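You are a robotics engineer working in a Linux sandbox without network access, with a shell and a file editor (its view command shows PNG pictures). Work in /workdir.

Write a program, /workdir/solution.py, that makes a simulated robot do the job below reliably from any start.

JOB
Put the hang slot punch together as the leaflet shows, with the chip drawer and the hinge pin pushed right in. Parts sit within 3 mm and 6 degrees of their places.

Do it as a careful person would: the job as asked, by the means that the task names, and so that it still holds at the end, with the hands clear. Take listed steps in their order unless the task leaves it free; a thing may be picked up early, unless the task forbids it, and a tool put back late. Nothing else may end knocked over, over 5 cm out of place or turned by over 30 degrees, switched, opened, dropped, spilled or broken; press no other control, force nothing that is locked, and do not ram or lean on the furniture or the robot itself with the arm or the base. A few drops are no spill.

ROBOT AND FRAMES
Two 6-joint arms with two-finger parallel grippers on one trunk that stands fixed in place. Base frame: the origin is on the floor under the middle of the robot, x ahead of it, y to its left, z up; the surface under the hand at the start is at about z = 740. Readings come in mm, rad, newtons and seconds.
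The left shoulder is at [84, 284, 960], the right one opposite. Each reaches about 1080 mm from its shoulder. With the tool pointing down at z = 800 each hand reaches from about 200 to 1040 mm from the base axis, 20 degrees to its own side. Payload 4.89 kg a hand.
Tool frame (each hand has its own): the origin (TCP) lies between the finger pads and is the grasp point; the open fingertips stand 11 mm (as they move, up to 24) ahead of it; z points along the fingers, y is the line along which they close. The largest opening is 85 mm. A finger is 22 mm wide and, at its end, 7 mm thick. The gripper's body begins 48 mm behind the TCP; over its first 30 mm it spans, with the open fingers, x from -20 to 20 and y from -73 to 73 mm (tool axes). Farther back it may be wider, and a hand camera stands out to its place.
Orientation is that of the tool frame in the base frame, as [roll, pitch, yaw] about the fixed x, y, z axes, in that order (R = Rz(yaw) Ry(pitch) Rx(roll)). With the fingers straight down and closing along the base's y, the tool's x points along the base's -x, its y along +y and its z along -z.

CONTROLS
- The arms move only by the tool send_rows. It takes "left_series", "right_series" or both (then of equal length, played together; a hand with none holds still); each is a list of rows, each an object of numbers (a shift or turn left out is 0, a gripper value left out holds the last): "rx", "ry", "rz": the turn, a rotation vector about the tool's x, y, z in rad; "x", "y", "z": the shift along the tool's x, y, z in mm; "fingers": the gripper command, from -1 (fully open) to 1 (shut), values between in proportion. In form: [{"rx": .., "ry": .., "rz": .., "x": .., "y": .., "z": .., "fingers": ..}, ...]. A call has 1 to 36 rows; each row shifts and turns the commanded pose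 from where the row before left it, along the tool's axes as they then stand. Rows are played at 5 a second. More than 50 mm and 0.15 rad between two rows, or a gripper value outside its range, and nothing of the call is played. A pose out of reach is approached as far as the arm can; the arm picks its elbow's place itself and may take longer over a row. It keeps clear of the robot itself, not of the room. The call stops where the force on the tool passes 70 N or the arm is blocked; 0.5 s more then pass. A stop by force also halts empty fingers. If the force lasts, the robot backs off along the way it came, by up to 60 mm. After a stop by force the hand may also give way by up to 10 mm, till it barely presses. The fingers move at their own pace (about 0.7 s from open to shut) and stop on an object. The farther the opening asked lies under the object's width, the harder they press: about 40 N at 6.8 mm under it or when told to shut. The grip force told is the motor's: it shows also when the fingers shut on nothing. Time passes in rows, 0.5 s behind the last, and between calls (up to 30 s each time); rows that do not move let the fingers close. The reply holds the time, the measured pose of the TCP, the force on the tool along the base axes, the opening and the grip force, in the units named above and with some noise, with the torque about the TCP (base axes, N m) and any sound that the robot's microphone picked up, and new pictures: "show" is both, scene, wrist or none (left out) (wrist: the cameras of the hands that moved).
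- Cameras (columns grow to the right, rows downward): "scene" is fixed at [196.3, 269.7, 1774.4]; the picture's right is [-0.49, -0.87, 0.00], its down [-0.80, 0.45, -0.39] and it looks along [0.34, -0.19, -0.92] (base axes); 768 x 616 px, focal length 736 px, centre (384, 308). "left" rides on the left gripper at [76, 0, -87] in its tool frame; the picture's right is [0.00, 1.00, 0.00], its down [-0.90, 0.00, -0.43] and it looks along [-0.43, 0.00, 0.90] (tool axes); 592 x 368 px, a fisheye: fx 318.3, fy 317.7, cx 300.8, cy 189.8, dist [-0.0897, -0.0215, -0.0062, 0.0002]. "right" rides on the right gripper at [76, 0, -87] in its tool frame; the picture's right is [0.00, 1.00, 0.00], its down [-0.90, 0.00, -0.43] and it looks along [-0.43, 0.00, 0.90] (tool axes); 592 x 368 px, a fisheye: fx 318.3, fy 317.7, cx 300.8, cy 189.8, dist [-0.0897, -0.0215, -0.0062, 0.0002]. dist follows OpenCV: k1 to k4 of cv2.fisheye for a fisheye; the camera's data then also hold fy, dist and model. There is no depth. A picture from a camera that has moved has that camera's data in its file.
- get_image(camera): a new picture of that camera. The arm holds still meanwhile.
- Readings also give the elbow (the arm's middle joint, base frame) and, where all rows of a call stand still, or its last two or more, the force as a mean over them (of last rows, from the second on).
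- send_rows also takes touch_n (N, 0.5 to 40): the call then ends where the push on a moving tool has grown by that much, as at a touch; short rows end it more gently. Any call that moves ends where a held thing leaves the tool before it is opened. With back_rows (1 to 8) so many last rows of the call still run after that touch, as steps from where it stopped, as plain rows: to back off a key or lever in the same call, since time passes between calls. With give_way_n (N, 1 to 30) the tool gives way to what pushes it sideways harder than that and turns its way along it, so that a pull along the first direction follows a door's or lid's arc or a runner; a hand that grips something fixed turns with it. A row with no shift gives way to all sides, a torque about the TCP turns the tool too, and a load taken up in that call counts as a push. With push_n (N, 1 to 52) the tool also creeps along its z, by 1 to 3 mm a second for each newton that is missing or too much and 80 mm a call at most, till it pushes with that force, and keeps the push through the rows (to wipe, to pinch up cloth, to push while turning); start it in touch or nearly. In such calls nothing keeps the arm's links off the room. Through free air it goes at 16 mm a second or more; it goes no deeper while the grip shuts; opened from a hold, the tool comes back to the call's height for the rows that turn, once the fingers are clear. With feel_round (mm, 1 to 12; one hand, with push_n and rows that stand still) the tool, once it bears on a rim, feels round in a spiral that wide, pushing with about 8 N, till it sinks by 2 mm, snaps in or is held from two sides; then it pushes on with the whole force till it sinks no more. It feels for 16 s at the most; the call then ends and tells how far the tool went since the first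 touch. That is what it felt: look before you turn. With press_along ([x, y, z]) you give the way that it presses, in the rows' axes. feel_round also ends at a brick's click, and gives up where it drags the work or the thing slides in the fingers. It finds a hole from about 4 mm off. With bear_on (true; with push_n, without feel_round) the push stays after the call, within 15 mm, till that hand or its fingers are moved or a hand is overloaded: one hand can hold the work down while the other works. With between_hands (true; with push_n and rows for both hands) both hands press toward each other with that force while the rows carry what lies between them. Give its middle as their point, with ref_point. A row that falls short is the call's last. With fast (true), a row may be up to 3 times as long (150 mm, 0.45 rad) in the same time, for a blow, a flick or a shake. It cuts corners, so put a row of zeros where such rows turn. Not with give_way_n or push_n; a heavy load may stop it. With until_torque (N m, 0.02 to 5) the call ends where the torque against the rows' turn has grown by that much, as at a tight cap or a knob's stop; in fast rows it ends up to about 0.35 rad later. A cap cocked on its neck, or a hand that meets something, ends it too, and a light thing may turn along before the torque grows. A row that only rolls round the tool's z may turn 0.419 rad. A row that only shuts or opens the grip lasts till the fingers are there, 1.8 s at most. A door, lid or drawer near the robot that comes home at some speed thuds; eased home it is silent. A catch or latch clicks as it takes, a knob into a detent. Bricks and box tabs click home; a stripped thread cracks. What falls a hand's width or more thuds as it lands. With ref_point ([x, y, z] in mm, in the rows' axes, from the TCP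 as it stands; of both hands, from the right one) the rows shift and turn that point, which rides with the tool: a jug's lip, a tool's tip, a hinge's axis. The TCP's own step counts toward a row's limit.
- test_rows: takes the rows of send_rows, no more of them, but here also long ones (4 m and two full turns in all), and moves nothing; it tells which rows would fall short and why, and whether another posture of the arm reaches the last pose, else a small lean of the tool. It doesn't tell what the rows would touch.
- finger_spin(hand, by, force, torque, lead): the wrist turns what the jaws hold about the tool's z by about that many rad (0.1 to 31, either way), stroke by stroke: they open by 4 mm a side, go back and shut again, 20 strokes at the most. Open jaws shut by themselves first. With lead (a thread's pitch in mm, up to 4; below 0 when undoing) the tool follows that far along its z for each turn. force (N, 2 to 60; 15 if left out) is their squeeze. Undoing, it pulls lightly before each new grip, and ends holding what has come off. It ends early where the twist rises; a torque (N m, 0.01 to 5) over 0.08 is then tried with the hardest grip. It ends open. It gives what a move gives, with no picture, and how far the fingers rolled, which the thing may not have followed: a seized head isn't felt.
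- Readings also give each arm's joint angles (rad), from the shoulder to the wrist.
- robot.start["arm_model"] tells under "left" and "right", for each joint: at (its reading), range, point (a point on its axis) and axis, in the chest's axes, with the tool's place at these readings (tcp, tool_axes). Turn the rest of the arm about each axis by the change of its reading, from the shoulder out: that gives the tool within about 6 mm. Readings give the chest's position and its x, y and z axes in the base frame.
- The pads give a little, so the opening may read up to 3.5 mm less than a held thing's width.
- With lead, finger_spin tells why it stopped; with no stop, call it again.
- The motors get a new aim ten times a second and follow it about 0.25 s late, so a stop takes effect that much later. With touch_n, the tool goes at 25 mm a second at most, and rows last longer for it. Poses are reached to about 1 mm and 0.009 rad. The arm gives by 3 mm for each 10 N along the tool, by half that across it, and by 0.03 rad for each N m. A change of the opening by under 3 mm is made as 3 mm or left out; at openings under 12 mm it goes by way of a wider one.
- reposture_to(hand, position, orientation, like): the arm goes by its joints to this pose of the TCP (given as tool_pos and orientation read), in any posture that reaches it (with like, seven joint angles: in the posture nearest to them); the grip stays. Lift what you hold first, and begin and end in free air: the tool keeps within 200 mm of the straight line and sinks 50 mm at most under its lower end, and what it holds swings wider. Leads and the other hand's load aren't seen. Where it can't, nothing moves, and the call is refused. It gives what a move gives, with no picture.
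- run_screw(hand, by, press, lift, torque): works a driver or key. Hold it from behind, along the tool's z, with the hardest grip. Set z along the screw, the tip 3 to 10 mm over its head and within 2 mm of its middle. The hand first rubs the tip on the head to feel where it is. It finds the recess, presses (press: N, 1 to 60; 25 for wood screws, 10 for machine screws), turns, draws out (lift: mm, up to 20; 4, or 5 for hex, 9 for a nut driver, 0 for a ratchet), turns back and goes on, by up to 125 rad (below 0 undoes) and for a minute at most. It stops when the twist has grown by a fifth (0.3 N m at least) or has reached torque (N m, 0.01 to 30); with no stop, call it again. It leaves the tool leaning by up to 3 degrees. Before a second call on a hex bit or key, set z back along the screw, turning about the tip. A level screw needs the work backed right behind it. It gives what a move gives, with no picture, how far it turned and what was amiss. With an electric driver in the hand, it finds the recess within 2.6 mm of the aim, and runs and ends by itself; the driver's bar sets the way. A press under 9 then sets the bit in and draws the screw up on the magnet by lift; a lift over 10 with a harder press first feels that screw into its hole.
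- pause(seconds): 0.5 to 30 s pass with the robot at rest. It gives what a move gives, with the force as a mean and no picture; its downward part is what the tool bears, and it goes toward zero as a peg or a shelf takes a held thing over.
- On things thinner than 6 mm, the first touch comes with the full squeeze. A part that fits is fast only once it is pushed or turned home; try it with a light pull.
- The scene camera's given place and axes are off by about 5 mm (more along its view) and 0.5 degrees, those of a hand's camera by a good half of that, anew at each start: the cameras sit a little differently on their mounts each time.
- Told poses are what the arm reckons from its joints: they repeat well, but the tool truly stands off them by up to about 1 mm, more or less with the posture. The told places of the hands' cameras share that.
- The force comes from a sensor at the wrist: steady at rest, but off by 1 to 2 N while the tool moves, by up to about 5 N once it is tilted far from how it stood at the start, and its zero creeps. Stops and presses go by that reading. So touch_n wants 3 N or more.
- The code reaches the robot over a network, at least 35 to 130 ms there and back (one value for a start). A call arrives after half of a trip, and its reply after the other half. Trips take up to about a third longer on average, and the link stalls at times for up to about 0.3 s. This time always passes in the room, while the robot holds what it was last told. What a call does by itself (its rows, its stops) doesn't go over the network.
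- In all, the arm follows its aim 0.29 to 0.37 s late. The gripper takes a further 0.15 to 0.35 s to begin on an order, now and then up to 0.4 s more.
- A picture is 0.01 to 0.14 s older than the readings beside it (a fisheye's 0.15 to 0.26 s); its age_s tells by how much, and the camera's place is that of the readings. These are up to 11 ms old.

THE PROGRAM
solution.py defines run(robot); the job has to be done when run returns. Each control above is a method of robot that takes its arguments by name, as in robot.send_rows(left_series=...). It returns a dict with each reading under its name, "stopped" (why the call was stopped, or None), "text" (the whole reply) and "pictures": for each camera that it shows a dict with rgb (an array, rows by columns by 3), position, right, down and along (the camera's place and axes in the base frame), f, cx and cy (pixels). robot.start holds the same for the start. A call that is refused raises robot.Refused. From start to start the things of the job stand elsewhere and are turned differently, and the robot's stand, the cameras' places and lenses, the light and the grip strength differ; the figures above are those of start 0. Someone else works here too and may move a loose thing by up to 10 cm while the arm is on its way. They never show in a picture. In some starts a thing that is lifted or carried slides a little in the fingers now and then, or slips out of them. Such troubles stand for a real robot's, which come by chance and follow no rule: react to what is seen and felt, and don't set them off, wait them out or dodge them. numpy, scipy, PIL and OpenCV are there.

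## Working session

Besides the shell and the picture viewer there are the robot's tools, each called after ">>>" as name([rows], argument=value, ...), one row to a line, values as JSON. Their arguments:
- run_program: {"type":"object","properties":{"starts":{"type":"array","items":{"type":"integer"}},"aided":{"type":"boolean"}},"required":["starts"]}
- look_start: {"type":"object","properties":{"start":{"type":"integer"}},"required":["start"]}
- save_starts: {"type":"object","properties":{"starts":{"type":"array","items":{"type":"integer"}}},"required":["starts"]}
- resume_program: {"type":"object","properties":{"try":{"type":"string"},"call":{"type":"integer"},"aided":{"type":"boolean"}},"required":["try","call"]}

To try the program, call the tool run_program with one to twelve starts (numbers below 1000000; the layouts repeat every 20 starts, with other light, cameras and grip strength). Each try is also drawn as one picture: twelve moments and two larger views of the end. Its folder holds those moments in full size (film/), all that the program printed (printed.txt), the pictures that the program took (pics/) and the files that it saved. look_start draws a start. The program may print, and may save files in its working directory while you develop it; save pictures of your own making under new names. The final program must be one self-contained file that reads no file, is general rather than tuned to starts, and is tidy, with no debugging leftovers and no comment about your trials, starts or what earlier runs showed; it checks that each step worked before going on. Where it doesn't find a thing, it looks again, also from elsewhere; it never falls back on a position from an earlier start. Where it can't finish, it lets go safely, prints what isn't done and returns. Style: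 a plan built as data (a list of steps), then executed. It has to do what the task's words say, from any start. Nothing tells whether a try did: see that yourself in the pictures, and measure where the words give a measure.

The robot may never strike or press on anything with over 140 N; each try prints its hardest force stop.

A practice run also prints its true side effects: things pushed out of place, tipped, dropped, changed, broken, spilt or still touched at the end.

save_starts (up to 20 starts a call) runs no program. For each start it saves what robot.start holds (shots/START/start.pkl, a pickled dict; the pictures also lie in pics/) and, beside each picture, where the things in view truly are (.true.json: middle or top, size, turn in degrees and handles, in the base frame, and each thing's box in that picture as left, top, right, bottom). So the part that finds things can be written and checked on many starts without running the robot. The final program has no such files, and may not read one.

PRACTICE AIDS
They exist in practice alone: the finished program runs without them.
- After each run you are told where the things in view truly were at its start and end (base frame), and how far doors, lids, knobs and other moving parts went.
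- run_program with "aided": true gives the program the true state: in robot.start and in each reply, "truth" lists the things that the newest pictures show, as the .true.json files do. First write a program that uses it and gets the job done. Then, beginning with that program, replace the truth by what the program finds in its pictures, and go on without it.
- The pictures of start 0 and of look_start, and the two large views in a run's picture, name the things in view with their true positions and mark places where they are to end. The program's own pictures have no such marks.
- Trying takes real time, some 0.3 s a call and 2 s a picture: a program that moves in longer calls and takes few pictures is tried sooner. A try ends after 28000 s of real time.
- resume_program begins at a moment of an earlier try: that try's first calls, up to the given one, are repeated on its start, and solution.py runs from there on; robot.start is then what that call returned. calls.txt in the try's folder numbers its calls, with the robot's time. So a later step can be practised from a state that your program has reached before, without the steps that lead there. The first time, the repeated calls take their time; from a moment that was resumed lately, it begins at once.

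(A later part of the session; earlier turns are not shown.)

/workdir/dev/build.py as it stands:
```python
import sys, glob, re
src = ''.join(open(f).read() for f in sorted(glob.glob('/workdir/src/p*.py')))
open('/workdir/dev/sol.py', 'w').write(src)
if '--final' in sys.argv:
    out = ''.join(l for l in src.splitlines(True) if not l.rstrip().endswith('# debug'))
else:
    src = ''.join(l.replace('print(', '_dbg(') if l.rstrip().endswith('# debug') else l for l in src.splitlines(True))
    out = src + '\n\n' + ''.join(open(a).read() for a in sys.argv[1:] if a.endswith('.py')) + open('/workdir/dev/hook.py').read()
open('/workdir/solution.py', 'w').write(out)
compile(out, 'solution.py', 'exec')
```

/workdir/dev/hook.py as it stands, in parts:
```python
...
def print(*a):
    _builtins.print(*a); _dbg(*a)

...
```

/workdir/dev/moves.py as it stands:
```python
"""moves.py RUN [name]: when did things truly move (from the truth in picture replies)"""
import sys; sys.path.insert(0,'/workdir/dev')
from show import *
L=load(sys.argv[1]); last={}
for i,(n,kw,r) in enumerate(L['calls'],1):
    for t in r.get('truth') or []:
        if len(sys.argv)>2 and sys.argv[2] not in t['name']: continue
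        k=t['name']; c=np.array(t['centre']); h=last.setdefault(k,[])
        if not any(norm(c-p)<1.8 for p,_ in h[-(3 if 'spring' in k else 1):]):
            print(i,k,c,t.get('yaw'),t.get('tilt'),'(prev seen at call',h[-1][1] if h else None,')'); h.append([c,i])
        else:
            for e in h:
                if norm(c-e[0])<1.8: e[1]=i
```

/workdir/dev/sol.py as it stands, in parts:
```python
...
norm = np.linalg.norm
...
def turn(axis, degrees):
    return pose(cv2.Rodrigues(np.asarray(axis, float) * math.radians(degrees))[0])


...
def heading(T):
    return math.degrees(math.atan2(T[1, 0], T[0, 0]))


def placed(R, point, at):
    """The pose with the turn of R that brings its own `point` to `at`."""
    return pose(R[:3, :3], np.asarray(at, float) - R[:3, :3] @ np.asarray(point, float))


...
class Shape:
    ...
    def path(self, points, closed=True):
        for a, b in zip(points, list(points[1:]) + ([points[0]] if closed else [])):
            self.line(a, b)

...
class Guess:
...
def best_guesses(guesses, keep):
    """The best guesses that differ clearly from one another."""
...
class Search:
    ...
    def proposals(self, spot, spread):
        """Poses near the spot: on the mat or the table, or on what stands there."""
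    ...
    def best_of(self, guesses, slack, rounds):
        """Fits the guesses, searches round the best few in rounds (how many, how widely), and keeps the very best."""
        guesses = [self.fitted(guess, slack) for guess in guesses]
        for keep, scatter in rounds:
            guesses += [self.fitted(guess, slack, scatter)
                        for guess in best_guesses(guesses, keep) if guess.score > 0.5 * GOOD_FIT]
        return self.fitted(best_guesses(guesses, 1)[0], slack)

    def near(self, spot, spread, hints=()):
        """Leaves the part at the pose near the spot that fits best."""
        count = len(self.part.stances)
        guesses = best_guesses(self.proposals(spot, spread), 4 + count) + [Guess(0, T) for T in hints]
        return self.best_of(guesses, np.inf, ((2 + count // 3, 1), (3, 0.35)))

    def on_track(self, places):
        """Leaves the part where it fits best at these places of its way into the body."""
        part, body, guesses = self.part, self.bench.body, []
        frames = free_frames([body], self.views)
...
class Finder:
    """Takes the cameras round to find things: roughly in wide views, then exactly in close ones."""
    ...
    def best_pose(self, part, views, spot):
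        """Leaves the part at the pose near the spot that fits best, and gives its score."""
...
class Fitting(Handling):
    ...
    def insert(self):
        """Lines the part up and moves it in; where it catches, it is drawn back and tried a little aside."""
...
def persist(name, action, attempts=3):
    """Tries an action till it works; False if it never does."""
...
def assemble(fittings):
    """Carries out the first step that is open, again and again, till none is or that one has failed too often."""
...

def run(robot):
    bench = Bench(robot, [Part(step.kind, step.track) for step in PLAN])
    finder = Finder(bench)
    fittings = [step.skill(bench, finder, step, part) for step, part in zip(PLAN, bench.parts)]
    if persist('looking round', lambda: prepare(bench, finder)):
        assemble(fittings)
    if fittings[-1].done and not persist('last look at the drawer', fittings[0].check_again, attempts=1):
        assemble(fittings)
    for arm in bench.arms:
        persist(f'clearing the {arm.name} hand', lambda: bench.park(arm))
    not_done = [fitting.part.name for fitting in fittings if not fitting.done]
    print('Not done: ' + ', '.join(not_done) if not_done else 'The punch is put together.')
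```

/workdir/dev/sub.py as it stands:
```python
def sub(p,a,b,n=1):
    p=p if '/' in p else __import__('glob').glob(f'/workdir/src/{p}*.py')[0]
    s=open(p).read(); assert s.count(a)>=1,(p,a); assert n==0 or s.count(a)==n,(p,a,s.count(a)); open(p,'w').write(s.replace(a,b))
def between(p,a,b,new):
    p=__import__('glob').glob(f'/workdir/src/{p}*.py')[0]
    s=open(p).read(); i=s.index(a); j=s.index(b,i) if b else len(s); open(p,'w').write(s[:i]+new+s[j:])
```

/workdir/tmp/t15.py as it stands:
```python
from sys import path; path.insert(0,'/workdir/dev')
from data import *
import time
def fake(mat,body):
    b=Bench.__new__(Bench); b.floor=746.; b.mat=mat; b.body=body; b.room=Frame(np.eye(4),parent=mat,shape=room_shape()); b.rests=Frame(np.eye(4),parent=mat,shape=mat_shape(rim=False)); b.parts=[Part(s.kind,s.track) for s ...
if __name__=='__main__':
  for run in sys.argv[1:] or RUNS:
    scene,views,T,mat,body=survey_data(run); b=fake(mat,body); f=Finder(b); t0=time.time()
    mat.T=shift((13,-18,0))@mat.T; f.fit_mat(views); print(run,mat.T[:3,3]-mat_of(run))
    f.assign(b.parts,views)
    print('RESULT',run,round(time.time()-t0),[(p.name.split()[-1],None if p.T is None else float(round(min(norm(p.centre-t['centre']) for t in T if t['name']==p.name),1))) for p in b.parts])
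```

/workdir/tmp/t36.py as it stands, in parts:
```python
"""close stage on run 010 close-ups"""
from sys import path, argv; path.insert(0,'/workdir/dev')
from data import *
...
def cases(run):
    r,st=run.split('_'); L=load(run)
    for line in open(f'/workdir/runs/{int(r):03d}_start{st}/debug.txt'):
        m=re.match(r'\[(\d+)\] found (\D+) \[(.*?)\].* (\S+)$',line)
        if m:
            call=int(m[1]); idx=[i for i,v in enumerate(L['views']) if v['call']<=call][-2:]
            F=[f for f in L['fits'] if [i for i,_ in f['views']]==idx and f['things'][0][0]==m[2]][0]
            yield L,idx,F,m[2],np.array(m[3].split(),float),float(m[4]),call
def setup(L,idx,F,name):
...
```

```bash
cd /workdir && cat > tmp/e2.py <<'EOF'
import sys; sys.path.insert(0,'/workdir/dev')
from sub import *
sub('p7','''        guesses = best_guesses(self.proposals(spot, spread), 4 + count) + [Guess(0, T) for T in hints]
        return self.best_of(guesses, np.inf, ((2 + count // 3, 1), (3, 0.35)))
''','''        guesses = best_guesses(self.proposals(spot, spread), 4 + count) + [Guess(0, T) for T in hints]
        best = self.best_of(guesses, np.inf, ((2 + count // 3, 1), (3, 0.35)))
        middle = self.part.centre
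        end_for_end = replace(best, T=placed(turn(Z, 180), middle, middle) @ best.T)
        return self.best_of([best, end_for_end], np.inf, ((2, 0.35),))
''')
EOF
cat > tmp/t55.py <<'EOF'
from t36 import *
rng=np.random.default_rng(0)
for run in argv[2:]:
    for L,idx,F,name,c,old,call in cases(run):
        if argv[1]!='all' and argv[1] not in name: continue
        out=[]; t0=time.time()
        for r in range(3):
            b,p,views,truth=setup(L,idx,F,name); f=Finder(b)
            tt=min([t for t in truth if t['name']==name],key=lambda t:norm(c-t['centre']),default=None)
            if r==2: p.stances=p.kind.stances
            sc=f.best_pose(p,views,c+np.r_[rng.uniform(-5,5,2),0])
            dy=(heading(p.world)-tt['yaw']-90+180)%360-180 if tt else 0
            out.append((round(float(sc),2),round(float(norm(p.centre-tt['centre'])),1) if tt else 99,round(dy)))
        print(run,call,name.split()[-1],'old',old,out,round((time.time()-t0)/3,1),flush=True)
EOF
export OMP_NUM_THREADS=1 OPENBLAS_NUM_THREADS=1; cd tmp; python3 t55.py pin 15_119; cd ..; python3 tmp/e2.py; python3 dev/build.py; cd tmp; python3 t55.py pin 15_119
```

```text
15_119 402 pin old 0.5 [(0.58, 1.1, 179), (0.58, 1.3, 179), (0.58, 1.1, 179)] 1.7
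15_119 419 pin old 0.43 [(0.43, 13.6, 2), (0.53, 1.6, 2), (0.45, 2.5, 1)] 1.7
15_119 431 pin old 0.49 [(0.41, 2.6, 176), (0.49, 1.6, 179), (0.41, 2.6, 176)] 1.7
15_119 448 pin old 0.61 [(0.56, 1.3, -180), (0.57, 1.1, 180), (0.56, 1.2, -180)] 1.7
15_119 402 pin old 0.5 [(0.72, 2.2, -1), (0.72, 2.2, -1), (0.72, 2.2, -1)] 2.2
15_119 419 pin old 0.43 [(0.43, 13.4, 3), (0.53, 1.6, 2), (0.45, 2.4, 1)] 1.6
15_119 431 pin old 0.49 [(0.45, 1.9, -4), (0.63, 2.0, -1), (0.54, 1.6, -2)] 1.8
15_119 448 pin old 0.61 [(0.71, 1.8, -1), (0.71, 1.8, -1), (0.72, 1.8, -1)] 2.1
```

```bash
cd /workdir && cat > tmp/e3.py <<'EOF'
import sys; sys.path.insert(0,'/workdir/dev')
from sub import *
sub('p9','''    if fittings[-1].done and not persist('last look at the drawer', fittings[0].check_again, attempts=1):
        assemble(fittings)
''','''        look_over(fittings)
''')
sub('p9','''def run(robot):''','''def look_over(fittings):
    """Pressing the pin home may ease the drawer out, and the other way round. They are looked at in turn."""
    drawer, pin = fittings[0], fittings[-1]
    for fitting in (drawer, pin, drawer):
        if not (drawer.done and pin.done) or persist(f'last look at the {fitting.part.name}', fitting.check_again, 1):
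            return
        assemble(fittings)


def run(robot):''')
EOF
python3 tmp/e3.py; python3 dev/build.py; export OMP_NUM_THREADS=1 OPENBLAS_NUM_THREADS=1; python3 dev/fake.py 0 3; python3 dev/names.py | tail
```

```text
START 3
  calls 195 pics 83 tests 60 time 534 cpu 12 grasp 0.7
undefined set()
attrs never set {'get_image', 'sliding_window_view', 'stride_tricks', 'default_rng', 'send_rows', 'equations', 'Refused', 'normal', 'test_rows', 'uniform'}
unused set() attrs unread set()
long lines [924, 1703, 1885, 1919]
```

>>> run_program(starts=[120,121,122,123,124,125,126,127,128,129,130,131], aided=true)

```text
start 120: the program ran to its end; ended at 831 s after 449 calls; force stops 0; side effects: none; picture: runs/016_start120/film.png
truly, at the start (base frame, mm): chip drawer middle [408.0, -100.0, 754.0], turned 89.0 degrees; die plate middle [444.0, 254.0, 756.0], turned -90.0 degrees; guide block middle [558.0, 254.0, 757.0], turned -90.0 degrees; return spring middle [511.0, 394.0, 754.0], turned 81.0 degrees; return spring middle [643.0, 236.0, 754.0], turned -48.0 degrees; punch head middle [551.0, 519.0, 748.0], turned 13.0 degrees; slot punch lever middle [652.0, -14.0, 753.0], turned 109.0 degrees; hinge pin middle [408.0, -216.0, 751.0], turned -80.0 degrees; slot punch body middle [574.0, 84.0, 781.0], turned -90.0 degrees; grey work mat middle [532.0, 84.0, 755.0], turned -90.0 degrees
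truly, at the end (base frame, mm): chip drawer middle [554.0, 76.0, 756.0], turned -91.0 degrees; die plate middle [565.0, 88.0, 768.0], turned -91.0 degrees; guide block middle [569.0, 88.0, 775.0], turned -91.0 degrees; punch head middle [574.0, 88.0, 791.0], turned -91.0 degrees; slot punch lever middle [574.0, 88.0, 808.0], turned -91.0 degrees; hinge pin middle [620.0, 79.0, 806.0], turned -91.0 degrees
chip drawer: the fingers met something by the chip drawer
chip drawer: the fingers met something by the chip drawer
chip drawer: the fingers met something by the chip drawer
The punch is put together.
cpu 83 pictures 102

start 121: the program ran to its end; ended at 725 s after 381 calls; force stops 0; side effects: none; picture: runs/016_start121/film.png
truly, at the start (base frame, mm): chip drawer middle [319.0, -259.0, 754.0], turned 151.0 degrees; die plate middle [394.0, 154.0, 756.0], turned -90.0 degrees; guide block middle [508.0, 154.0, 757.0], turned -90.0 degrees; return spring middle [348.0, 336.0, 754.0], turned 14.0 degrees; return spring middle [550.0, 311.0, 754.0], turned -172.0 degrees; punch head middle [574.0, 194.0, 754.0], turned -175.0 degrees; slot punch lever middle [374.0, 4.0, 753.0], turned 118.0 degrees; hinge pin middle [513.0, -337.0, 751.0], turned -106.0 degrees; slot punch body middle [524.0, -16.0, 781.0], turned -90.0 degrees; punch leaflet middle [820.0, 39.0, 873.0], turned -84.0 degrees
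truly, at the end (base frame, mm): chip drawer middle [505.0, -20.0, 756.0], turned -91.0 degrees; die plate middle [516.0, -8.0, 768.0], turned -91.0 degrees; guide block middle [520.0, -8.0, 775.0], turned -91.0 degrees; punch head middle [525.0, -8.0, 791.0], turned -91.0 degrees; slot punch lever middle [524.0, -9.0, 808.0], turned -91.0 degrees; hinge pin middle [570.0, -16.0, 806.0], turned -91.0 degrees
The punch is put together.
cpu 58 pictures 84

start 122: the program ran to its end; ended at 2014 s after 1160 calls; force stops 0; side effects: none; picture: runs/016_start122/film.png
truly, at the start (base frame, mm): chip drawer middle [491.0, -131.0, 754.0], turned -8.0 degrees; die plate middle [344.0, 154.0, 756.0], turned -90.0 degrees; guide block middle [458.0, 154.0, 757.0], turned -90.0 degrees; return spring middle [284.0, 255.0, 754.0], turned -158.0 degrees; return spring middle [441.0, 84.0, 754.0], turned 32.0 degrees; punch head middle [393.0, 352.0, 754.0], turned -40.0 degrees; slot punch lever middle [325.0, 5.0, 753.0], turned 68.0 degrees; hinge pin middle [328.0, -135.0, 751.0], turned -53.0 degrees; punch leaflet middle [758.0, -101.0, 873.0], turned -79.0 degrees; slot punch body middle [474.0, -16.0, 781.0], turned -90.0 degrees; grey work mat middle [432.0, -16.0, 755.0], turned -90.0 degrees
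truly, at the end (base frame, mm): chip drawer middle [454.0, -23.0, 756.0], turned -91.0 degrees; die plate middle [465.0, -11.0, 768.0], turned -91.0 degrees; guide block middle [469.0, -12.0, 775.0], turned -91.0 degrees; return spring middle [477.0, -29.0, 788.0], turned 31.0 degrees; punch head middle [474.0, -12.0, 791.0], turned -91.0 degrees; slot punch lever middle [474.0, -11.0, 808.0], turned -91.0 degrees; hinge pin middle [520.0, -20.0, 806.0], turned -91.0 degrees; slot punch body middle [475.0, -11.0, 781.0], turned -91.0 degrees
chip drawer: the right arm was stopped: stopped in row 5 (right hand): the held thing left the tool; the commanded pose is now the measured one
die plate: the left arm was stopped: stopped in row 5 (left hand): the held thing left the tool; the commanded pose is now the measured one
guide block: the left arm was stopped: stopped in row 5 (left hand): the held thing left the tool; the commanded pose is now the measured one
return spring: the left arm was stopped: stopped in row 15 (left hand): the held thing left the tool; the commanded pose is now the measured one
return spring: the return spring is not to be seen
return spring: the return spring is not to be seen
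return spring: the return spring is not to be seen
The punch is put together.
cpu 320 pictures 317

start 123: the program ran to its end; ended at 667 s after 365 calls; force stops 0; side effects: none; picture: runs/016_start123/film.png
truly, at the start (base frame, mm): chip drawer middle [481.0, -210.0, 754.0], turned -21.0 degrees; die plate middle [444.0, 154.0, 756.0], turned -90.0 degrees; guide block middle [558.0, 154.0, 757.0], turned -90.0 degrees; return spring middle [482.0, 369.0, 754.0], turned -132.0 degrees; return spring middle [369.0, 50.0, 754.0], turned -98.0 degrees; punch head middle [619.0, 79.0, 754.0], turned -19.0 degrees; slot punch lever middle [650.0, -131.0, 753.0], turned -39.0 degrees; hinge pin middle [549.0, -321.0, 751.0], turned -9.0 degrees; punch leaflet middle [847.0, 45.0, 873.0], turned -87.0 degrees; slot punch body middle [574.0, -16.0, 781.0], turned -90.0 degrees
truly, at the end (base frame, mm): chip drawer middle [556.0, -25.0, 756.0], turned -92.0 degrees; die plate middle [567.0, -13.0, 768.0], turned -91.0 degrees; guide block middle [571.0, -13.0, 775.0], turned -92.0 degrees; punch head middle [576.0, -13.0, 791.0], turned -92.0 degrees; slot punch lever middle [576.0, -13.0, 808.0], turned -92.0 degrees; hinge pin middle [622.0, -22.0, 806.0], turned -92.0 degrees
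The punch is put together.
cpu 56 pictures 85

start 124: the program ran to its end; ended at 661 s after 368 calls; force stops 0; side effects: none; picture: runs/016_start124/film.png
truly, at the start (base frame, mm): chip drawer middle [336.0, -278.0, 754.0], turned -168.0 degrees; die plate middle [394.0, 154.0, 756.0], turned -90.0 degrees; guide block middle [508.0, 154.0, 757.0], turned -90.0 degrees; return spring middle [434.0, -12.0, 754.0], turned -171.0 degrees; return spring middle [365.0, 85.0, 754.0], turned 9.0 degrees; punch head middle [375.0, 280.0, 754.0], turned 124.0 degrees; slot punch lever middle [313.0, -168.0, 753.0], turned 6.0 degrees; hinge pin middle [553.0, -338.0, 751.0], turned 178.0 degrees; slot punch body middle [524.0, -16.0, 781.0], turned -90.0 degrees; grey work mat middle [482.0, -16.0, 755.0], turned -90.0 degrees; punch leaflet middle [776.0, -82.0, 873.0], turned -92.0 degrees
truly, at the end (base frame, mm): chip drawer middle [508.0, -26.0, 756.0], turned -89.0 degrees; die plate middle [518.0, -14.0, 768.0], turned -89.0 degrees; guide block middle [522.0, -14.0, 775.0], turned -89.0 degrees; punch head middle [527.0, -14.0, 791.0], turned -89.0 degrees; slot punch lever middle [527.0, -14.0, 808.0], turned -89.0 degrees; hinge pin middle [573.0, -20.0, 806.0], turned -89.0 degrees
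The punch is put together.
cpu 57 pictures 83

start 125: the program ran to its end; ended at 675 s after 369 calls; force stops 0; side effects: none; picture: runs/016_start125/film.png
truly, at the start (base frame, mm): chip drawer middle [496.0, -114.0, 754.0], turned -116.0 degrees; die plate middle [494.0, 254.0, 756.0], turned -90.0 degrees; guide block middle [608.0, 254.0, 757.0], turned -90.0 degrees; return spring middle [418.0, 107.0, 754.0], turned -39.0 degrees; return spring middle [683.0, 382.0, 754.0], turned -68.0 degrees; punch head middle [588.0, 492.0, 753.0], turned -66.0 degrees; slot punch lever middle [634.0, -120.0, 761.0], turned 179.0 degrees; hinge pin middle [585.0, -268.0, 751.0], turned 126.0 degrees; slot punch body middle [624.0, 84.0, 781.0], turned -90.0 degrees; grey work mat middle [582.0, 84.0, 755.0], turned -90.0 degrees; punch leaflet middle [901.0, 105.0, 873.0], turned -86.0 degrees
truly, at the end (base frame, mm): chip drawer middle [605.0, 73.0, 756.0], turned -91.0 degrees; die plate middle [616.0, 85.0, 768.0], turned -92.0 degrees; guide block middle [620.0, 85.0, 775.0], turned -91.0 degrees; punch head middle [625.0, 85.0, 791.0], turned -91.0 degrees; slot punch lever middle [625.0, 85.0, 808.0], turned -91.0 degrees; hinge pin middle [671.0, 77.0, 806.0], turned -91.0 degrees
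The punch is put together.
cpu 55 pictures 82

start 126: the program ran to its end; ended at 668 s after 362 calls; force stops 0; side effects: none; picture: runs/016_start126/film.png
truly, at the start (base frame, mm): chip drawer middle [422.0, -22.0, 754.0], turned 96.0 degrees; die plate middle [394.0, 254.0, 756.0], turned -90.0 degrees; guide block middle [508.0, 254.0, 757.0], turned -90.0 degrees; return spring middle [465.0, 256.0, 754.0], turned 8.0 degrees; return spring middle [614.0, 143.0, 754.0], turned -45.0 degrees; punch head middle [309.0, 191.0, 754.0], turned -179.0 degrees; slot punch lever middle [384.0, -332.0, 751.0], turned -76.0 degrees; hinge pin middle [339.0, -111.0, 749.0], turned 176.0 degrees; punch leaflet middle [787.0, 26.0, 873.0], turned -85.0 degrees; slot punch body middle [524.0, 84.0, 781.0], turned -90.0 degrees; grey work mat middle [482.0, 84.0, 755.0], turned -90.0 degrees
truly, at the end (base frame, mm): chip drawer middle [505.0, 75.0, 756.0], turned -91.0 degrees; die plate middle [516.0, 88.0, 768.0], turned -90.0 degrees; guide block middle [520.0, 88.0, 775.0], turned -91.0 degrees; punch head middle [525.0, 88.0, 791.0], turned -91.0 degrees; slot punch lever middle [524.0, 87.0, 808.0], turned -90.0 degrees; hinge pin middle [570.0, 80.0, 806.0], turned -91.0 degrees
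The punch is put together.
cpu 62 pictures 81

start 127: the program ran to its end; ended at 673 s after 362 calls; force stops 0; side effects: none; picture: runs/016_start127/film.png
truly, at the start (base frame, mm): chip drawer middle [532.0, -275.0, 754.0], turned -60.0 degrees; die plate middle [444.0, 204.0, 756.0], turned -90.0 degrees; guide block middle [558.0, 204.0, 757.0], turned -90.0 degrees; return spring middle [671.0, 118.0, 754.0], turned 32.0 degrees; return spring middle [533.0, 323.0, 754.0], turned -61.0 degrees; punch head middle [356.0, 35.0, 752.0], turned 105.0 degrees; slot punch lever middle [444.0, -125.0, 753.0], turned 147.0 degrees; hinge pin middle [473.0, -364.0, 749.0], turned -89.0 degrees; punch leaflet middle [858.0, 119.0, 873.0], turned -98.0 degrees; slot punch body middle [574.0, 34.0, 781.0], turned -90.0 degrees
truly, at the end (base frame, mm): chip drawer middle [554.0, 27.0, 756.0], turned -91.0 degrees; die plate middle [565.0, 40.0, 768.0], turned -91.0 degrees; guide block middle [569.0, 40.0, 775.0], turned -91.0 degrees; punch head middle [574.0, 40.0, 791.0], turned -91.0 degrees; slot punch lever middle [574.0, 40.0, 808.0], turned -91.0 degrees; hinge pin middle [620.0, 32.0, 806.0], turned -91.0 degrees
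The punch is put together.
cpu 57 pictures 83

start 128: the program ran to its end; ended at 676 s after 367 calls; force stops 0; side effects: none; picture: runs/016_start128/film.png
truly, at the start (base frame, mm): chip drawer middle [394.0, -137.0, 754.0], turned -144.0 degrees; die plate middle [344.0, 154.0, 756.0], turned -90.0 degrees; guide block middle [458.0, 154.0, 757.0], turned -90.0 degrees; return spring middle [264.0, 157.0, 754.0], turned 43.0 degrees; return spring middle [372.0, 3.0, 754.0], turned 100.0 degrees; punch head middle [581.0, 83.0, 754.0], turned -131.0 degrees; slot punch lever middle [563.0, -149.0, 753.0], turned -171.0 degrees; hinge pin middle [391.0, -284.0, 751.0], turned 137.0 degrees; punch leaflet middle [759.0, 1.0, 873.0], turned -95.0 degrees; slot punch body middle [474.0, -16.0, 781.0], turned -90.0 degrees; grey work mat middle [432.0, -16.0, 755.0], turned -90.0 degrees
truly, at the end (base frame, mm): chip drawer middle [455.0, -23.0, 756.0], turned -91.0 degrees; die plate middle [465.0, -10.0, 768.0], turned -91.0 degrees; guide block middle [470.0, -11.0, 775.0], turned -91.0 degrees; punch head middle [475.0, -11.0, 791.0], turned -91.0 degrees; slot punch lever middle [474.0, -11.0, 808.0], turned -91.0 degrees; hinge pin middle [520.0, -19.0, 806.0], turned -91.0 degrees; slot punch body middle [476.0, -11.0, 781.0], turned -91.0 degrees
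The punch is put together.
cpu 65 pictures 85

start 129: the program ran to its end; ended at 736 s after 387 calls; force stops 0; side effects: none; picture: runs/016_start129/film.png
truly, at the start (base frame, mm): chip drawer middle [332.0, -86.0, 754.0], turned 69.0 degrees; die plate middle [344.0, 204.0, 756.0], turned -90.0 degrees; guide block middle [458.0, 204.0, 757.0], turned -90.0 degrees; return spring middle [381.0, 368.0, 754.0], turned -164.0 degrees; return spring middle [304.0, 292.0, 754.0], turned -117.0 degrees; punch head middle [461.0, 418.0, 754.0], turned -92.0 degrees; slot punch lever middle [457.0, -250.0, 753.0], turned -75.0 degrees; hinge pin middle [289.0, -330.0, 751.0], turned 43.0 degrees; slot punch body middle [474.0, 34.0, 781.0], turned -90.0 degrees; punch leaflet middle [759.0, 18.0, 873.0], turned -96.0 degrees; grey work mat middle [432.0, 34.0, 755.0], turned -90.0 degrees
truly, at the end (base frame, mm): chip drawer middle [456.0, 29.0, 756.0], turned -90.0 degrees; die plate middle [467.0, 41.0, 768.0], turned -90.0 degrees; guide block middle [471.0, 41.0, 775.0], turned -90.0 degrees; punch head middle [475.0, 41.0, 791.0], turned -90.0 degrees; slot punch lever middle [475.0, 41.0, 808.0], turned -90.0 degrees; hinge pin middle [522.0, 34.0, 806.0], turned -90.0 degrees; slot punch body middle [476.0, 41.0, 781.0], turned -90.0 degrees
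hinge pin: the hinge pin has moved
The punch is put together.
cpu 60 pictures 90

start 130: the program ran to its end; ended at 648 s after 353 calls; force stops 0; side effects: none; picture: runs/016_start130/film.png
truly, at the start (base frame, mm): chip drawer middle [405.0, -147.0, 754.0], turned -140.0 degrees; die plate middle [444.0, 254.0, 756.0], turned -90.0 degrees; guide block middle [558.0, 254.0, 757.0], turned -90.0 degrees; return spring middle [541.0, 428.0, 754.0], turned 106.0 degrees; return spring middle [576.0, 186.0, 754.0], turned 128.0 degrees; punch head middle [450.0, 387.0, 765.0], turned -79.0 degrees; slot punch lever middle [442.0, -338.0, 750.0], turned 1.0 degrees; hinge pin middle [602.0, -200.0, 751.0], turned -116.0 degrees; punch leaflet middle [867.0, 19.0, 873.0], turned -103.0 degrees; slot punch body middle [574.0, 84.0, 781.0], turned -90.0 degrees; grey work mat middle [532.0, 84.0, 755.0], turned -90.0 degrees
truly, at the end (base frame, mm): chip drawer middle [554.0, 77.0, 756.0], turned -92.0 degrees; die plate middle [565.0, 89.0, 768.0], turned -92.0 degrees; guide block middle [570.0, 89.0, 775.0], turned -92.0 degrees; punch head middle [574.0, 89.0, 791.0], turned -92.0 degrees; slot punch lever middle [574.0, 89.0, 808.0], turned -93.0 degrees; hinge pin middle [619.0, 80.0, 806.0], turned -92.0 degrees
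The punch is put together.
cpu 59 pictures 81

start 131: the program ran to its end; ended at 669 s after 359 calls; force stops 0; side effects: none; picture: runs/016_start131/film.png
truly, at the start (base frame, mm): chip drawer middle [411.0, -112.0, 754.0], turned 4.0 degrees; die plate middle [444.0, 154.0, 756.0], turned -90.0 degrees; guide block middle [558.0, 154.0, 757.0], turned -90.0 degrees; return spring middle [441.0, 55.0, 754.0], turned 132.0 degrees; return spring middle [532.0, 397.0, 745.0], turned 0.0 degrees; punch head middle [604.0, 280.0, 754.0], turned -104.0 degrees; slot punch lever middle [652.0, 119.0, 753.0], turned 36.0 degrees; hinge pin middle [468.0, -176.0, 751.0], turned 30.0 degrees; slot punch body middle [574.0, -16.0, 781.0], turned -90.0 degrees; grey work mat middle [532.0, -16.0, 755.0], turned -90.0 degrees; punch leaflet middle [832.0, -39.0, 873.0], turned -91.0 degrees
truly, at the end (base frame, mm): chip drawer middle [555.0, -21.0, 756.0], turned -90.0 degrees; die plate middle [565.0, -9.0, 768.0], turned -90.0 degrees; guide block middle [570.0, -9.0, 775.0], turned -90.0 degrees; punch head middle [574.0, -9.0, 791.0], turned -90.0 degrees; slot punch lever middle [574.0, -9.0, 808.0], turned -90.0 degrees; hinge pin middle [621.0, -16.0, 806.0], turned -90.0 degrees
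The punch is put together.
cpu 57 pictures 83
```

```bash
cd /workdir; for s in 120 121 122 123 124 125 126 127 128 129 130 131; do echo "$s: $(grep -E 'inspect (chip|hinge)' runs/016_start$s/debug.txt | sed -E 's/.*inspect (chip|hinge) \w+ ([0-9.]+) \[[^]]*\] \[ *([-0-9.]+).*/\1 \2 \3;/' | tr '\n' ' ')"; done; grep -E "push" runs/016_start121/debug.txt | cut -c1-130
```

```text
120: chip 0.7 -0.049; hinge 0.64 0.487; chip 0.66 0.788; 
121: chip 0.76 0.034; hinge 0.67 0.078; chip 0.67 0.612; 
122: chip 0.72 -0.048; hinge 0.65 0.221; chip 0.65 0.557; 
123: chip 0.68 -0.055; hinge 0.73 0.399; chip 0.68 0.483; 
124: chip 0.7 -0.198; hinge 0.76 0.245; chip 0.68 0.257; 
125: chip 0.69 0.003; hinge 0.73 0.556; chip 0.69 0.436; 
126: chip 0.77 -0.079; hinge 0.64 -0.06; chip 0.71 0.737; 
127: chip 0.71 -0.006; hinge 0.76 0.256; chip 0.68 0.766; 
128: chip 0.71 0.076; hinge 0.7 0.554; chip 0.71 0.795; 
129: chip 0.72 0.076; hinge 0.67 0.284; chip 0.67 0.813; 
130: chip 0.71 0.113; hinge 0.72 0.283; chip 0.67 0.952; 
131: chip 0.72 -0.194; hinge 0.75 0.43; chip 0.67 0.837; 
[116]   push 6 4.1 [-1.7 -8.3  0.6] [ 0.4  5.  -0.6] [503.4  45.  778.5] None
[117]   push 9 5.6 [ -1.6 -12.7   0.6] [ 0.2  9.3 -0.2] [503.5  46.6 778.4] None
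[118]   push 12 7.8 [ -0.8 -18.5   0.9] [-0.2 14.3  0.1] [503.6  47.9 778.4] None
[119]   push 15 9.2 [ -0.9 -22.8   1.2] [-0.3 18.1 -0.1] [503.8  49.2 778.4] None
[120]   push 18 11.1 [ -0.6 -28.3   1.2] [-0.6 23.9  0.4] [504.   50.8 778.7] None
[361]   push 6 1.7 [  1.8 -11.    1.1] [-0.8  5.5  0.2] [567.   47.6 824.9] None
[362]   push 9 3.2 [  2.4 -15.4   0.7] [-1.   9.2  0.1] [567.2  49.3 824.8] None
[363]   push 12 5.5 [  1.8 -19.8   0.7] [-1.1 14.7  0.1] [567.4  50.9 825. ] None
[364]   push 15 6.8 [  2.2 -24.6   0.9] [-1.5 18.6  0.1] [567.7  52.2 824.9] None
[365]   push 18 8.4 [  1.9 -31.3   3.1] [-1.2 22.1 -0.2] [567.6  53.1 824.8] None
```

```bash
cd /workdir && awk '/== chip drawer/{p=1} /== die plate/{p=0} p' runs/016_start120/debug.txt | grep -v push | cut -c1-220 | head -50
```

```text
[56] == chip drawer
[56]    lane slot punch lever 11.0
[63] found slot punch lever [650.6 -14.4 752.4] [ 0.138 -0.003  0.99 ] -161 [0.86 0.47] 0.57
[69] found chip drawer [ 406.7 -115.2  753.6] [-0.    -0.014  1.   ] -1 [0.57 0.17] 0.27
[75]        chip drawer [ 503. -142.  745.] 0.163 [ 500. -122.  754.] 0.67 cover 0.94
[75]        chip drawer [501. -92. 745.] 0.108 [ 500. -122.  754.] 0.67 cover 0.93
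[75]    likely [([500.0, -122.0, 754.0], 0.67)]
[81] found chip drawer [ 499.9 -120.9  754.2] [-0.005 -0.004  1.   ] 179 [0.74 0.8 ] 0.75
[82]    grasp cost 66.2
[84] pick right [500.5 -78.5 772.3] [-0.1 -0.   0. ] 89 (0, -82.3, 9) 29.8 moved [-0.1 -0.1  0. ] [0.74 0.8  0.85]
[86] chip drawer: the fingers met something by the chip drawer
[87] == chip drawer
[87]    lane slot punch lever 11.0
[93] found slot punch lever [651.1 -13.8 752.5] [ 0.141 -0.002  0.99 ] -161 [0.79 0.68] 0.7
[99] found chip drawer [ 499.6 -120.8  754.3] [-0.002  0.     1.   ] 179 [0.81 0.82] 0.81
[104]    grasp cost 104.9
[106] pick right [500.4 -78.2 772.5] [-0.1 -0.   0. ] -91 (0, -82.3, 9) 29.8 moved [0.1 0.1 0.3] [0.81 0.82 0.7 ]
[108] chip drawer: the fingers met something by the chip drawer
[109] == chip drawer
[109]    lane slot punch lever 12.0
[115] found slot punch lever [650.8 -13.2 752.8] [ 0.141 -0.009  0.99 ] -161 [0.79 0.58] 0.63
[121] found chip drawer [ 499.7 -120.8  754.1] [ 0.002 -0.006  1.   ] 179 [0.77 0.82] 0.78
[125]    grasp cost 117.7
[127] pick right [501.  -71.7 773.4] [-0.42  0.01  0.  ] 89 (0, -82.3, 9) 29.8 moved [0.4 0.4 0.4] [0.77 0.82 0.89]
[129] chip drawer: the fingers met something by the chip drawer
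[130] == chip drawer
[130]    lane slot punch lever 11.0
[136] found slot punch lever [651.4 -13.2 752.5] [ 0.14  -0.003  0.99 ] -161 [0.87 0.58] 0.66
[142] found chip drawer [ 499.9 -120.8  754.1] [-0.007 -0.005  1.   ] 179 [0.75 0.79] 0.76
[151]    grasp cost 119.4
[153] pick right [ 499.5 -133.4  772.1] [-0.1 -0.   0. ] -91 (0, -35, 6) 57 moved [-0.1 -0.   0.6] [0.75 0.79 0.79]
[158] grip 37.3 31.2 [-0.3  0.1  1.2] [ 0.53   0.    -0.249  0.     0.    -0.   ]
[164]   measure [0.73 0.67] slip [-1.316  0.657 -0.012  0.006 -0.007  0.009] body [0.83 0.68] [573.049  83.653 746.299  -0.001   0.002  -0.003]
[166]   off [-0.565  2.541 -3.789 -0.007  0.015  0.015] left [ 0.464 -0.854  0.254 -0.004 -0.008 -0.007]
[168]   measure [0.7  0.73] slip [-0.242  0.538  0.274  0.005 -0.001 -0.002] body [0.63 0.67] [572.968  83.388 746.11   -0.001   0.002  -0.004]
[170]   off [-0.003  0.322 -0.222  0.002  0.013  0.004] left [ 0.299 -0.421  0.323 -0.002 -0.013 -0.004]
[173]   gap 71.4 force [-0.1  0.2  0.2] [ 0.1  0.8 -0.6] free
[174]   gap 63.0 force [-0.4 -0.3  1.1] [ 0.2  0.6 -0.4] free
[175]   gap 57.3 force [-0.6  0.   0.1] [ 0.3  0.6 -0.7] free
[196]   track chip drawer [0.7  0.21 0.17 0.09 0.11 0.08] [-0.165  0.049  0.059 -0.    -0.    -0.   ]
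[196]   inspect chip drawer 0.7 [0.13 0.17] [-0.049  0.176  0.   ] [0.69 0.68] [573.034  84.464 745.695   0.001  -0.001   0.012]
```

```bash
cd /workdir && awk '/== return spring/{p=1} /== punch head/{p=0} p' runs/016_start122/debug.txt | grep -E "found return|likely|==|spring:|pick|!!|inspect" | cut -c1-210 | head -120; python3 dev/moves.py 16_122 spring | cut -c1-200 | head -30
```

```text
[300] == return spring
[308] found return spring [283.3 254.1 753.2] [-0.  0.  1.] -16 [0.62 0.39] 0.45
[314]    likely [([286.0, 254.0, 753.0], 0.44), ([620.0, 94.0, 753.0], 0.39), ([454.0, 172.0, 753.0], 0.37), ([454.0, 134.0, 753.0], 0.31)]
[320] found return spring [283.4 254.4 753.7] [ 0.    -0.002  1.   ] -5 [0.64 0.57] 0.59
[323] pick left [287.3 254.6 774.3] [0.   0.21 0.  ] -1 (0, 0, 9) 31.6 moved [-0.2  0.5  0. ] [0.64 0.58 0.67]
[330]    !! stopped in row 15 (left hand): the held thing left the tool; the commanded pose is now the measured one
[330] return spring: the left arm was stopped: stopped in row 15 (left hand): the held thing left the tool; the commanded pose is now the measured one
[332] == return spring
[338]    likely [([478.0, 50.0, 753.0], 0.46), ([454.0, 132.0, 753.0], 0.35), ([454.0, 172.0, 753.0], 0.27), ([360.0, -166.0, 753.0], 0.22), ([618.0, 72.0, 753.0], 0.22)]
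[344] found return spring [471.1  52.8 751.1] [-1.     0.001 -0.   ] 94 [0.4  0.51] 0.43
[352] found return spring [475.7 -32.9 787.3] [ 0.011 -0.016  1.   ] 0 [0.26 0.18] 0.26
[359] found return spring [452.7 139.6 750.6] [-1.  0.  0.] 91 [0.25 0.43] 0.09
[385]    likely [([464.0, 49.0, 753.0], 0.47), ([456.0, 173.0, 753.0], 0.37), ([588.0, -533.0, 753.0], 0.25), ([456.0, 133.0, 753.0], 0.22), ([484.0, 47.0, 753.0], 0.17)]
[391] found return spring [470.6  50.1 752.5] [-1.     0.002 -0.004] -32 [0.45 0.43] 0.44
[397] found return spring [458.4 167.  751.3] [-1. -0.  0.] -3 [0.3  0.29] 0.08
[404] found return spring [ 565.6 -506.2  745.8] [-1. -0. -0.] 179 [0.02 0.  ] 0.0
[411] found return spring [475.6 -31.9 788.1] [0.017 0.063 0.998] 0 [0.36 0.21] 0.35
[418] found return spring [518.6 -31.1 801.5] [-1.  0.  0.] -88 [0.3  0.41] 0.04
[425] found return spring [468.3  37.  751.3] [-1. -0.  0.] -1 [0.14 0.27] 0.04
[432] found return spring [475.8 -32.4 788.3] [-0.001 -0.033  0.999] 0 [0.39 0.45] 0.29
[457]    likely [([466.0, 49.0, 753.0], 0.43), ([456.0, 173.0, 753.0], 0.27), ([456.0, 135.0, 753.0], 0.22), ([510.0, 29.0, 753.0], 0.22)]
[463] found return spring [470.7  51.6 750.3] [-1.  0.  0.] 9 [0.44 0.37] 0.39
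[469] found return spring [459.2 167.3 751. ] [-1. -0.  0.] -5 [0.35 0.31] 0.09
[475] found return spring [459.7 139.2 750.9] [-1.  0.  0.] 1 [0.32 0.33] 0.07
[481] found return spring [475.7 -31.8 788.2] [-0.003 -0.012  1.   ] 0 [0.25 0.28] 0.3
[488] found return spring [514.6 -37.  801.9] [-1. -0.  0.] 80 [0.38 0.43] 0.06
[495] found return spring [467.2  41.8 750.6] [-1. -0.  0.] -11 [0.23 0.26] 0.1
[503] found return spring [476.1 -32.6 791.9] [ 0.036 -0.021  0.999] 0 [0.26 0.31] 0.29
[503] return spring: the return spring is not to be seen
[503] == return spring
[510]    likely [([478.0, 49.0, 753.0], 0.33), ([620.0, 89.0, 753.0], 0.22), ([522.0, 27.0, 753.0], 0.21), ([454.0, 133.0, 753.0], 0.18), ([456.0, 171.0, 753.0], 0.16)]
[517] found return spring [475.4 -33.2 787.8] [ 0.015 -0.024  1.   ] 0 [0.33 0.37] 0.27
[524] found return spring [471.1  53.8 752.8] [-1.     0.001 -0.002] -36 [0.39 0.42] 0.32
[530] found return spring [618.8  74.3 745.9] [-1.  0. -0.] 101 [0.24 0.21] 0.03
[556]    likely [([442.0, 83.0, 753.0], 0.49), ([614.0, -559.0, 753.0], 0.26), ([360.0, -165.0, 753.0], 0.23), ([508.0, 29.0, 753.0], 0.23), ([480.0, 49.0, 753.0], 0.21)]
[562] found return spring [440.2  83.4 754. ] [0.002 0.001 1.   ] -20 [0.73 0.54] 0.59
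[565] pick left [439.9  83.7 774.9] [ 0. -0.  0.] -4 (0, 0, 9) 31.6 moved [-0.3  0.3  0. ] [0.73 0.54 0.47]
[586]   inspect return spring 0.46 [0.15 0.51] [0.291 0.288 0.025] [0.71 0.66] [472.192 -15.355 746.085   0.     -0.001   0.001]
[586] == return spring
[593] found return spring [472.6  53.6 751.9] [-1. -0.  0.] -177 [0.41 0.36] 0.37
[599]    likely [([478.0, 49.0, 753.0], 0.48), ([454.0, 171.0, 753.0], 0.35), ([454.0, 133.0, 753.0], 0.34)]
[605] found return spring [470.2  53.8 752.7] [-1.     0.001 -0.001] -48 [0.55 0.42] 0.45
[611] found return spring [474.8   1.6 786.9] [-0.022 -0.018  1.   ] 0 [0.38 0.22] 0.31
[617] found return spring [450.7 168.9 751.7] [-1. -0.  0.] -126 [0.21 0.15] 0.04
[644]    likely [([480.0, 49.0, 753.0], 0.33), ([456.0, 135.0, 753.0], 0.33), ([588.0, -533.0, 753.0], 0.29), ([360.0, -163.0, 753.0], 0.26), ([612.0, -557.0, 753.0], 0.25)]
[650] found return spring [470.9  53.9 752.7] [-1.     0.002  0.001] 70 [0.54 0.37] 0.41
[656] found return spring [459.8 139.3 752. ] [-1. -0.  0.] -2 [0.28 0.34] 0.06
[663] found return spring [ 571.5 -528.5  745.8] [-1.  0.  0.] 4 [0.   0.01] 0.0
[670] found return spring [476.1   2.4 786.8] [-0.017 -0.005  1.   ] 0 [0.26 0.16] 0.31
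[676] found return spring [510.8 -29.1 802.2] [-1.  0. -0.] -3 [0.3  0.47] 0.02
[682] found return spring [475.    1.4 812.3] [ 0.066 -0.018  0.998] 0 [0.21 0.24] 0.27
[689] found return spring [498.5 -52.6 787.8] [-0.  0.  1.] -3 [0.31 0.33] 0.03
[714]    likely [([466.0, 48.0, 753.0], 0.38), ([456.0, 172.0, 753.0], 0.25), ([456.0, 134.0, 753.0], 0.22)]
[720] found return spring [470.8  53.6 752.6] [-1. -0.  0.] -65 [0.4  0.38] 0.32
[726] found return spring [451.8 168.4 751.9] [-1.  0. -0.] -118 [0.25 0.17] 0.05
[732] found return spring [459.7 138.7 751.7] [-1.  0.  0.] 2 [0.35 0.22] 0.06
[739] found return spring [475.    1.4 789.1] [0.042 0.013 0.999] 0 [0.28 0.35] 0.32
[746] found return spring [475.3   1.9 802.2] [-0.009  0.025  1.   ] 0 [0.33 0.24] 0.27
[752] found return spring [475.3   2.3 787.5] [-0.01 -0.    1.  ] 0 [0.37 0.22] 0.3
[759] found return spring [498.6 -45.3 777.6] [-0. -0.  1.] 5 [0.21 0.21] 0.02
[759] return spring: the return spring is not to be seen
[759] == return spring
[766]    likely [([480.0, 48.0, 753.0], 0.25), ([456.0, 172.0, 753.0], 0.17), ([454.0, 132.0, 753.0], 0.14), ([460.0, 52.0, 753.0], 0.12)]
[772] found return spring [474.4   1.9 787.6] [0.001 0.01  1.   ] 0 [0.14 0.21] 0.28
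[778] found return spring [470.2  53.9 752.6] [-1.    -0.001  0.   ] 97 [0.57 0.44] 0.46
[804]    likely [([358.0, -165.0, 753.0], 0.25), ([508.0, 29.0, 753.0], 0.2), ([456.0, 173.0, 753.0], 0.18), ([466.0, 49.0, 753.0], 0.18), ([456.0, 135.0, 753.0], 0.17)]
[811] found return spring [ 352.3 -164.2  752.7] [-1.  0.  0.] -45 [0.43 0.4 ] 0.07
[818] found return spring [502.8  39.3 751.4] [-1.  0.  0.] -88 [0.24 0.26] 0.04
[825] found return spring [476.1   1.6 787.3] [ 0.009 -0.012  1.   ] 0 [0.28 0.21] 0.34
[834] found return spring [475.7   1.5 800.2] [ 0.045 -0.028  0.999] 0 [0.28 0.27] 0.27
[840] found return spring [474.7   1.5 787.2] [-0.001  0.007  1.   ] 0 [0.17 0.25] 0.27
[847] found return spring [491.3 -51.3 785.6] [-1.  0.  0.] 90 [0.31 0.32] 0.03
[872]    likely [([525.0, 27.0, 753.0], 0.22), ([455.0, 173.0, 753.0], 0.18), ([455.0, 135.0, 753.0], 0.17), ([477.0, 49.0, 753.0], 0.12)]
[878] found return spring [519.7  34.6 770.7] [-1. -0.  0.] 62 [0.3 0. ] 0.01
[885] found return spring [475.9   1.6 791. ] [-0.002 -0.052  0.999] 0 [0.31 0.31] 0.32
[892] found return spring [475.2   1.5 799.4] [-0.042  0.031  0.999] 0 [0.29 0.44] 0.25
[898] found return spring [475.1   1.6 787.4] [-0.044  0.032  0.998] 0 [0.36 0.24] 0.27
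[905] found return spring [474.9 -64.4 751.8] [-1.  0. -0.] -18 [0.29 0.24] 0.03
[905] return spring: the return spring is not to be seen
[905] == return spring
[912]    likely [([463.0, 51.0, 753.0], 0.27), ([455.0, 171.0, 753.0], 0.17), ([455.0, 133.0, 753.0], 0.15), ([483.0, 49.0, 753.0], 0.07)]
[918] found return spring [474.9   1.5 787.3] [-0.061 -0.002  0.998] 0 [0.2  0.24] 0.26
[924] found return spring [471.8  52.8 750. ] [-1.     0.001  0.   ] 72 [0.41 0.5 ] 0.43
[951]    likely [([358.0, -167.0, 753.0], 0.17), ([464.0, 49.0, 753.0], 0.17), ([456.0, 135.0, 753.0], 0.17), ([456.0, 173.0, 753.0], 0.16), ([484.0, 47.0, 753.0], 0.08)]
[958] found return spring [475.4   1.5 788.5] [0.022 0.008 1.   ] 0 [0.38 0.35] 0.33
[965] found return spring [475.1   1.8 800.2] [-0.011  0.007  1.   ] 0 [0.27 0.41] 0.22
[971] found return spring [475.    1.4 787.8] [ 0.033 -0.003  0.999] 0 [0.2  0.32] 0.28
[978] found return spring [470.3 -57.8 770.9] [-1.  0. -0.] -177 [0.32 0.35] 0.03
[1003]    likely [([466.0, 51.0, 753.0], 0.2), ([456.0, 173.0, 753.0], 0.2), ([456.0, 135.0, 753.0], 0.18), ([510.0, 29.0, 753.0], 0.15)]
[1009] found return spring [471.1  53.6 751.7] [-1.  0.  0.] -180 [0.51 0.45] 0.47
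[1013] pick left [460.5  53.7 770.9] [-0.01 -0.84  0.  ] 179 (0, 0, 9) 25.6 moved [-0.1 -0.   0. ] [0.52 0.45 0.44]
[1034]   inspect return spring 0.58 [0.19 0.12] [0.321 0.958 0.051] [0.65 0.72] [472.237 -15.12  745.528  -0.003   0.002   0.003]
1 return spring [284. 255. 754.] -158.0 0 (prev seen at call None )
1 return spring [441.  84. 754.] 32.0 0 (prev seen at call 1 )
330 return spring [472.  52. 751.] -90.0 90 (prev seen at call 329 )
571 return spring [475. -31. 838.] 33.0 0 (prev seen at call 571 )
572 return spring [474. -31. 823.] 33.0 0 (prev seen at call 571 )
577 return spring [475. -31. 815.] 33.0 0 (prev seen at call 576 )
578 return spring [472.  52. 751.] -90.0 90 (prev seen at call 577 )
579 return spring [475. -32. 807.] 33.0 0 (prev seen at call 579 )
580 return spring [475. -32. 788.] 32.0 0 (prev seen at call 579 )
1018 return spring [472.  54. 752.] -92.0 89 (prev seen at call 1017 )
1019 return spring [474.   3. 847.] 22.0 0 (prev seen at call 1018 )
1020 return spring [474.   3. 822.] 22.0 0 (prev seen at call 1019 )
1020 return spring [475. -32. 788.] 32.0 0 (prev seen at call 1020 )
1025 return spring [474.   3. 814.] 22.0 0 (prev seen at call 1024 )
1027 return spring [475.   2. 807.] 22.0 0 (prev seen at call 1026 )
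1028 return spring [475.   2. 794.] 22.0 0 (prev seen at call 1027 )
1028 return spring [475. -32. 788.] 32.0 0 (prev seen at call 1028 )
1029 return spring [476.   2. 788.] 22.0 0 (prev seen at call 1028 )
1140 return spring [477. -31. 788.] 33.0 1 (prev seen at call 1140 )
1141 return spring [477.   5. 788.] 23.0 1 (prev seen at call 1140 )
1141 return spring [477. -29. 788.] 33.0 1 (prev seen at call 1141 )
1143 return spring [477.   7. 788.] 23.0 1 (prev seen at call 1142 )
1143 return spring [477. -27. 788.] 34.0 1 (prev seen at call 1143 )
1144 return spring [478.   5. 788.] 21.0 1 (prev seen at call 1143 )
1144 return spring [477. -29. 788.] 31.0 1 (prev seen at call 1144 )
```

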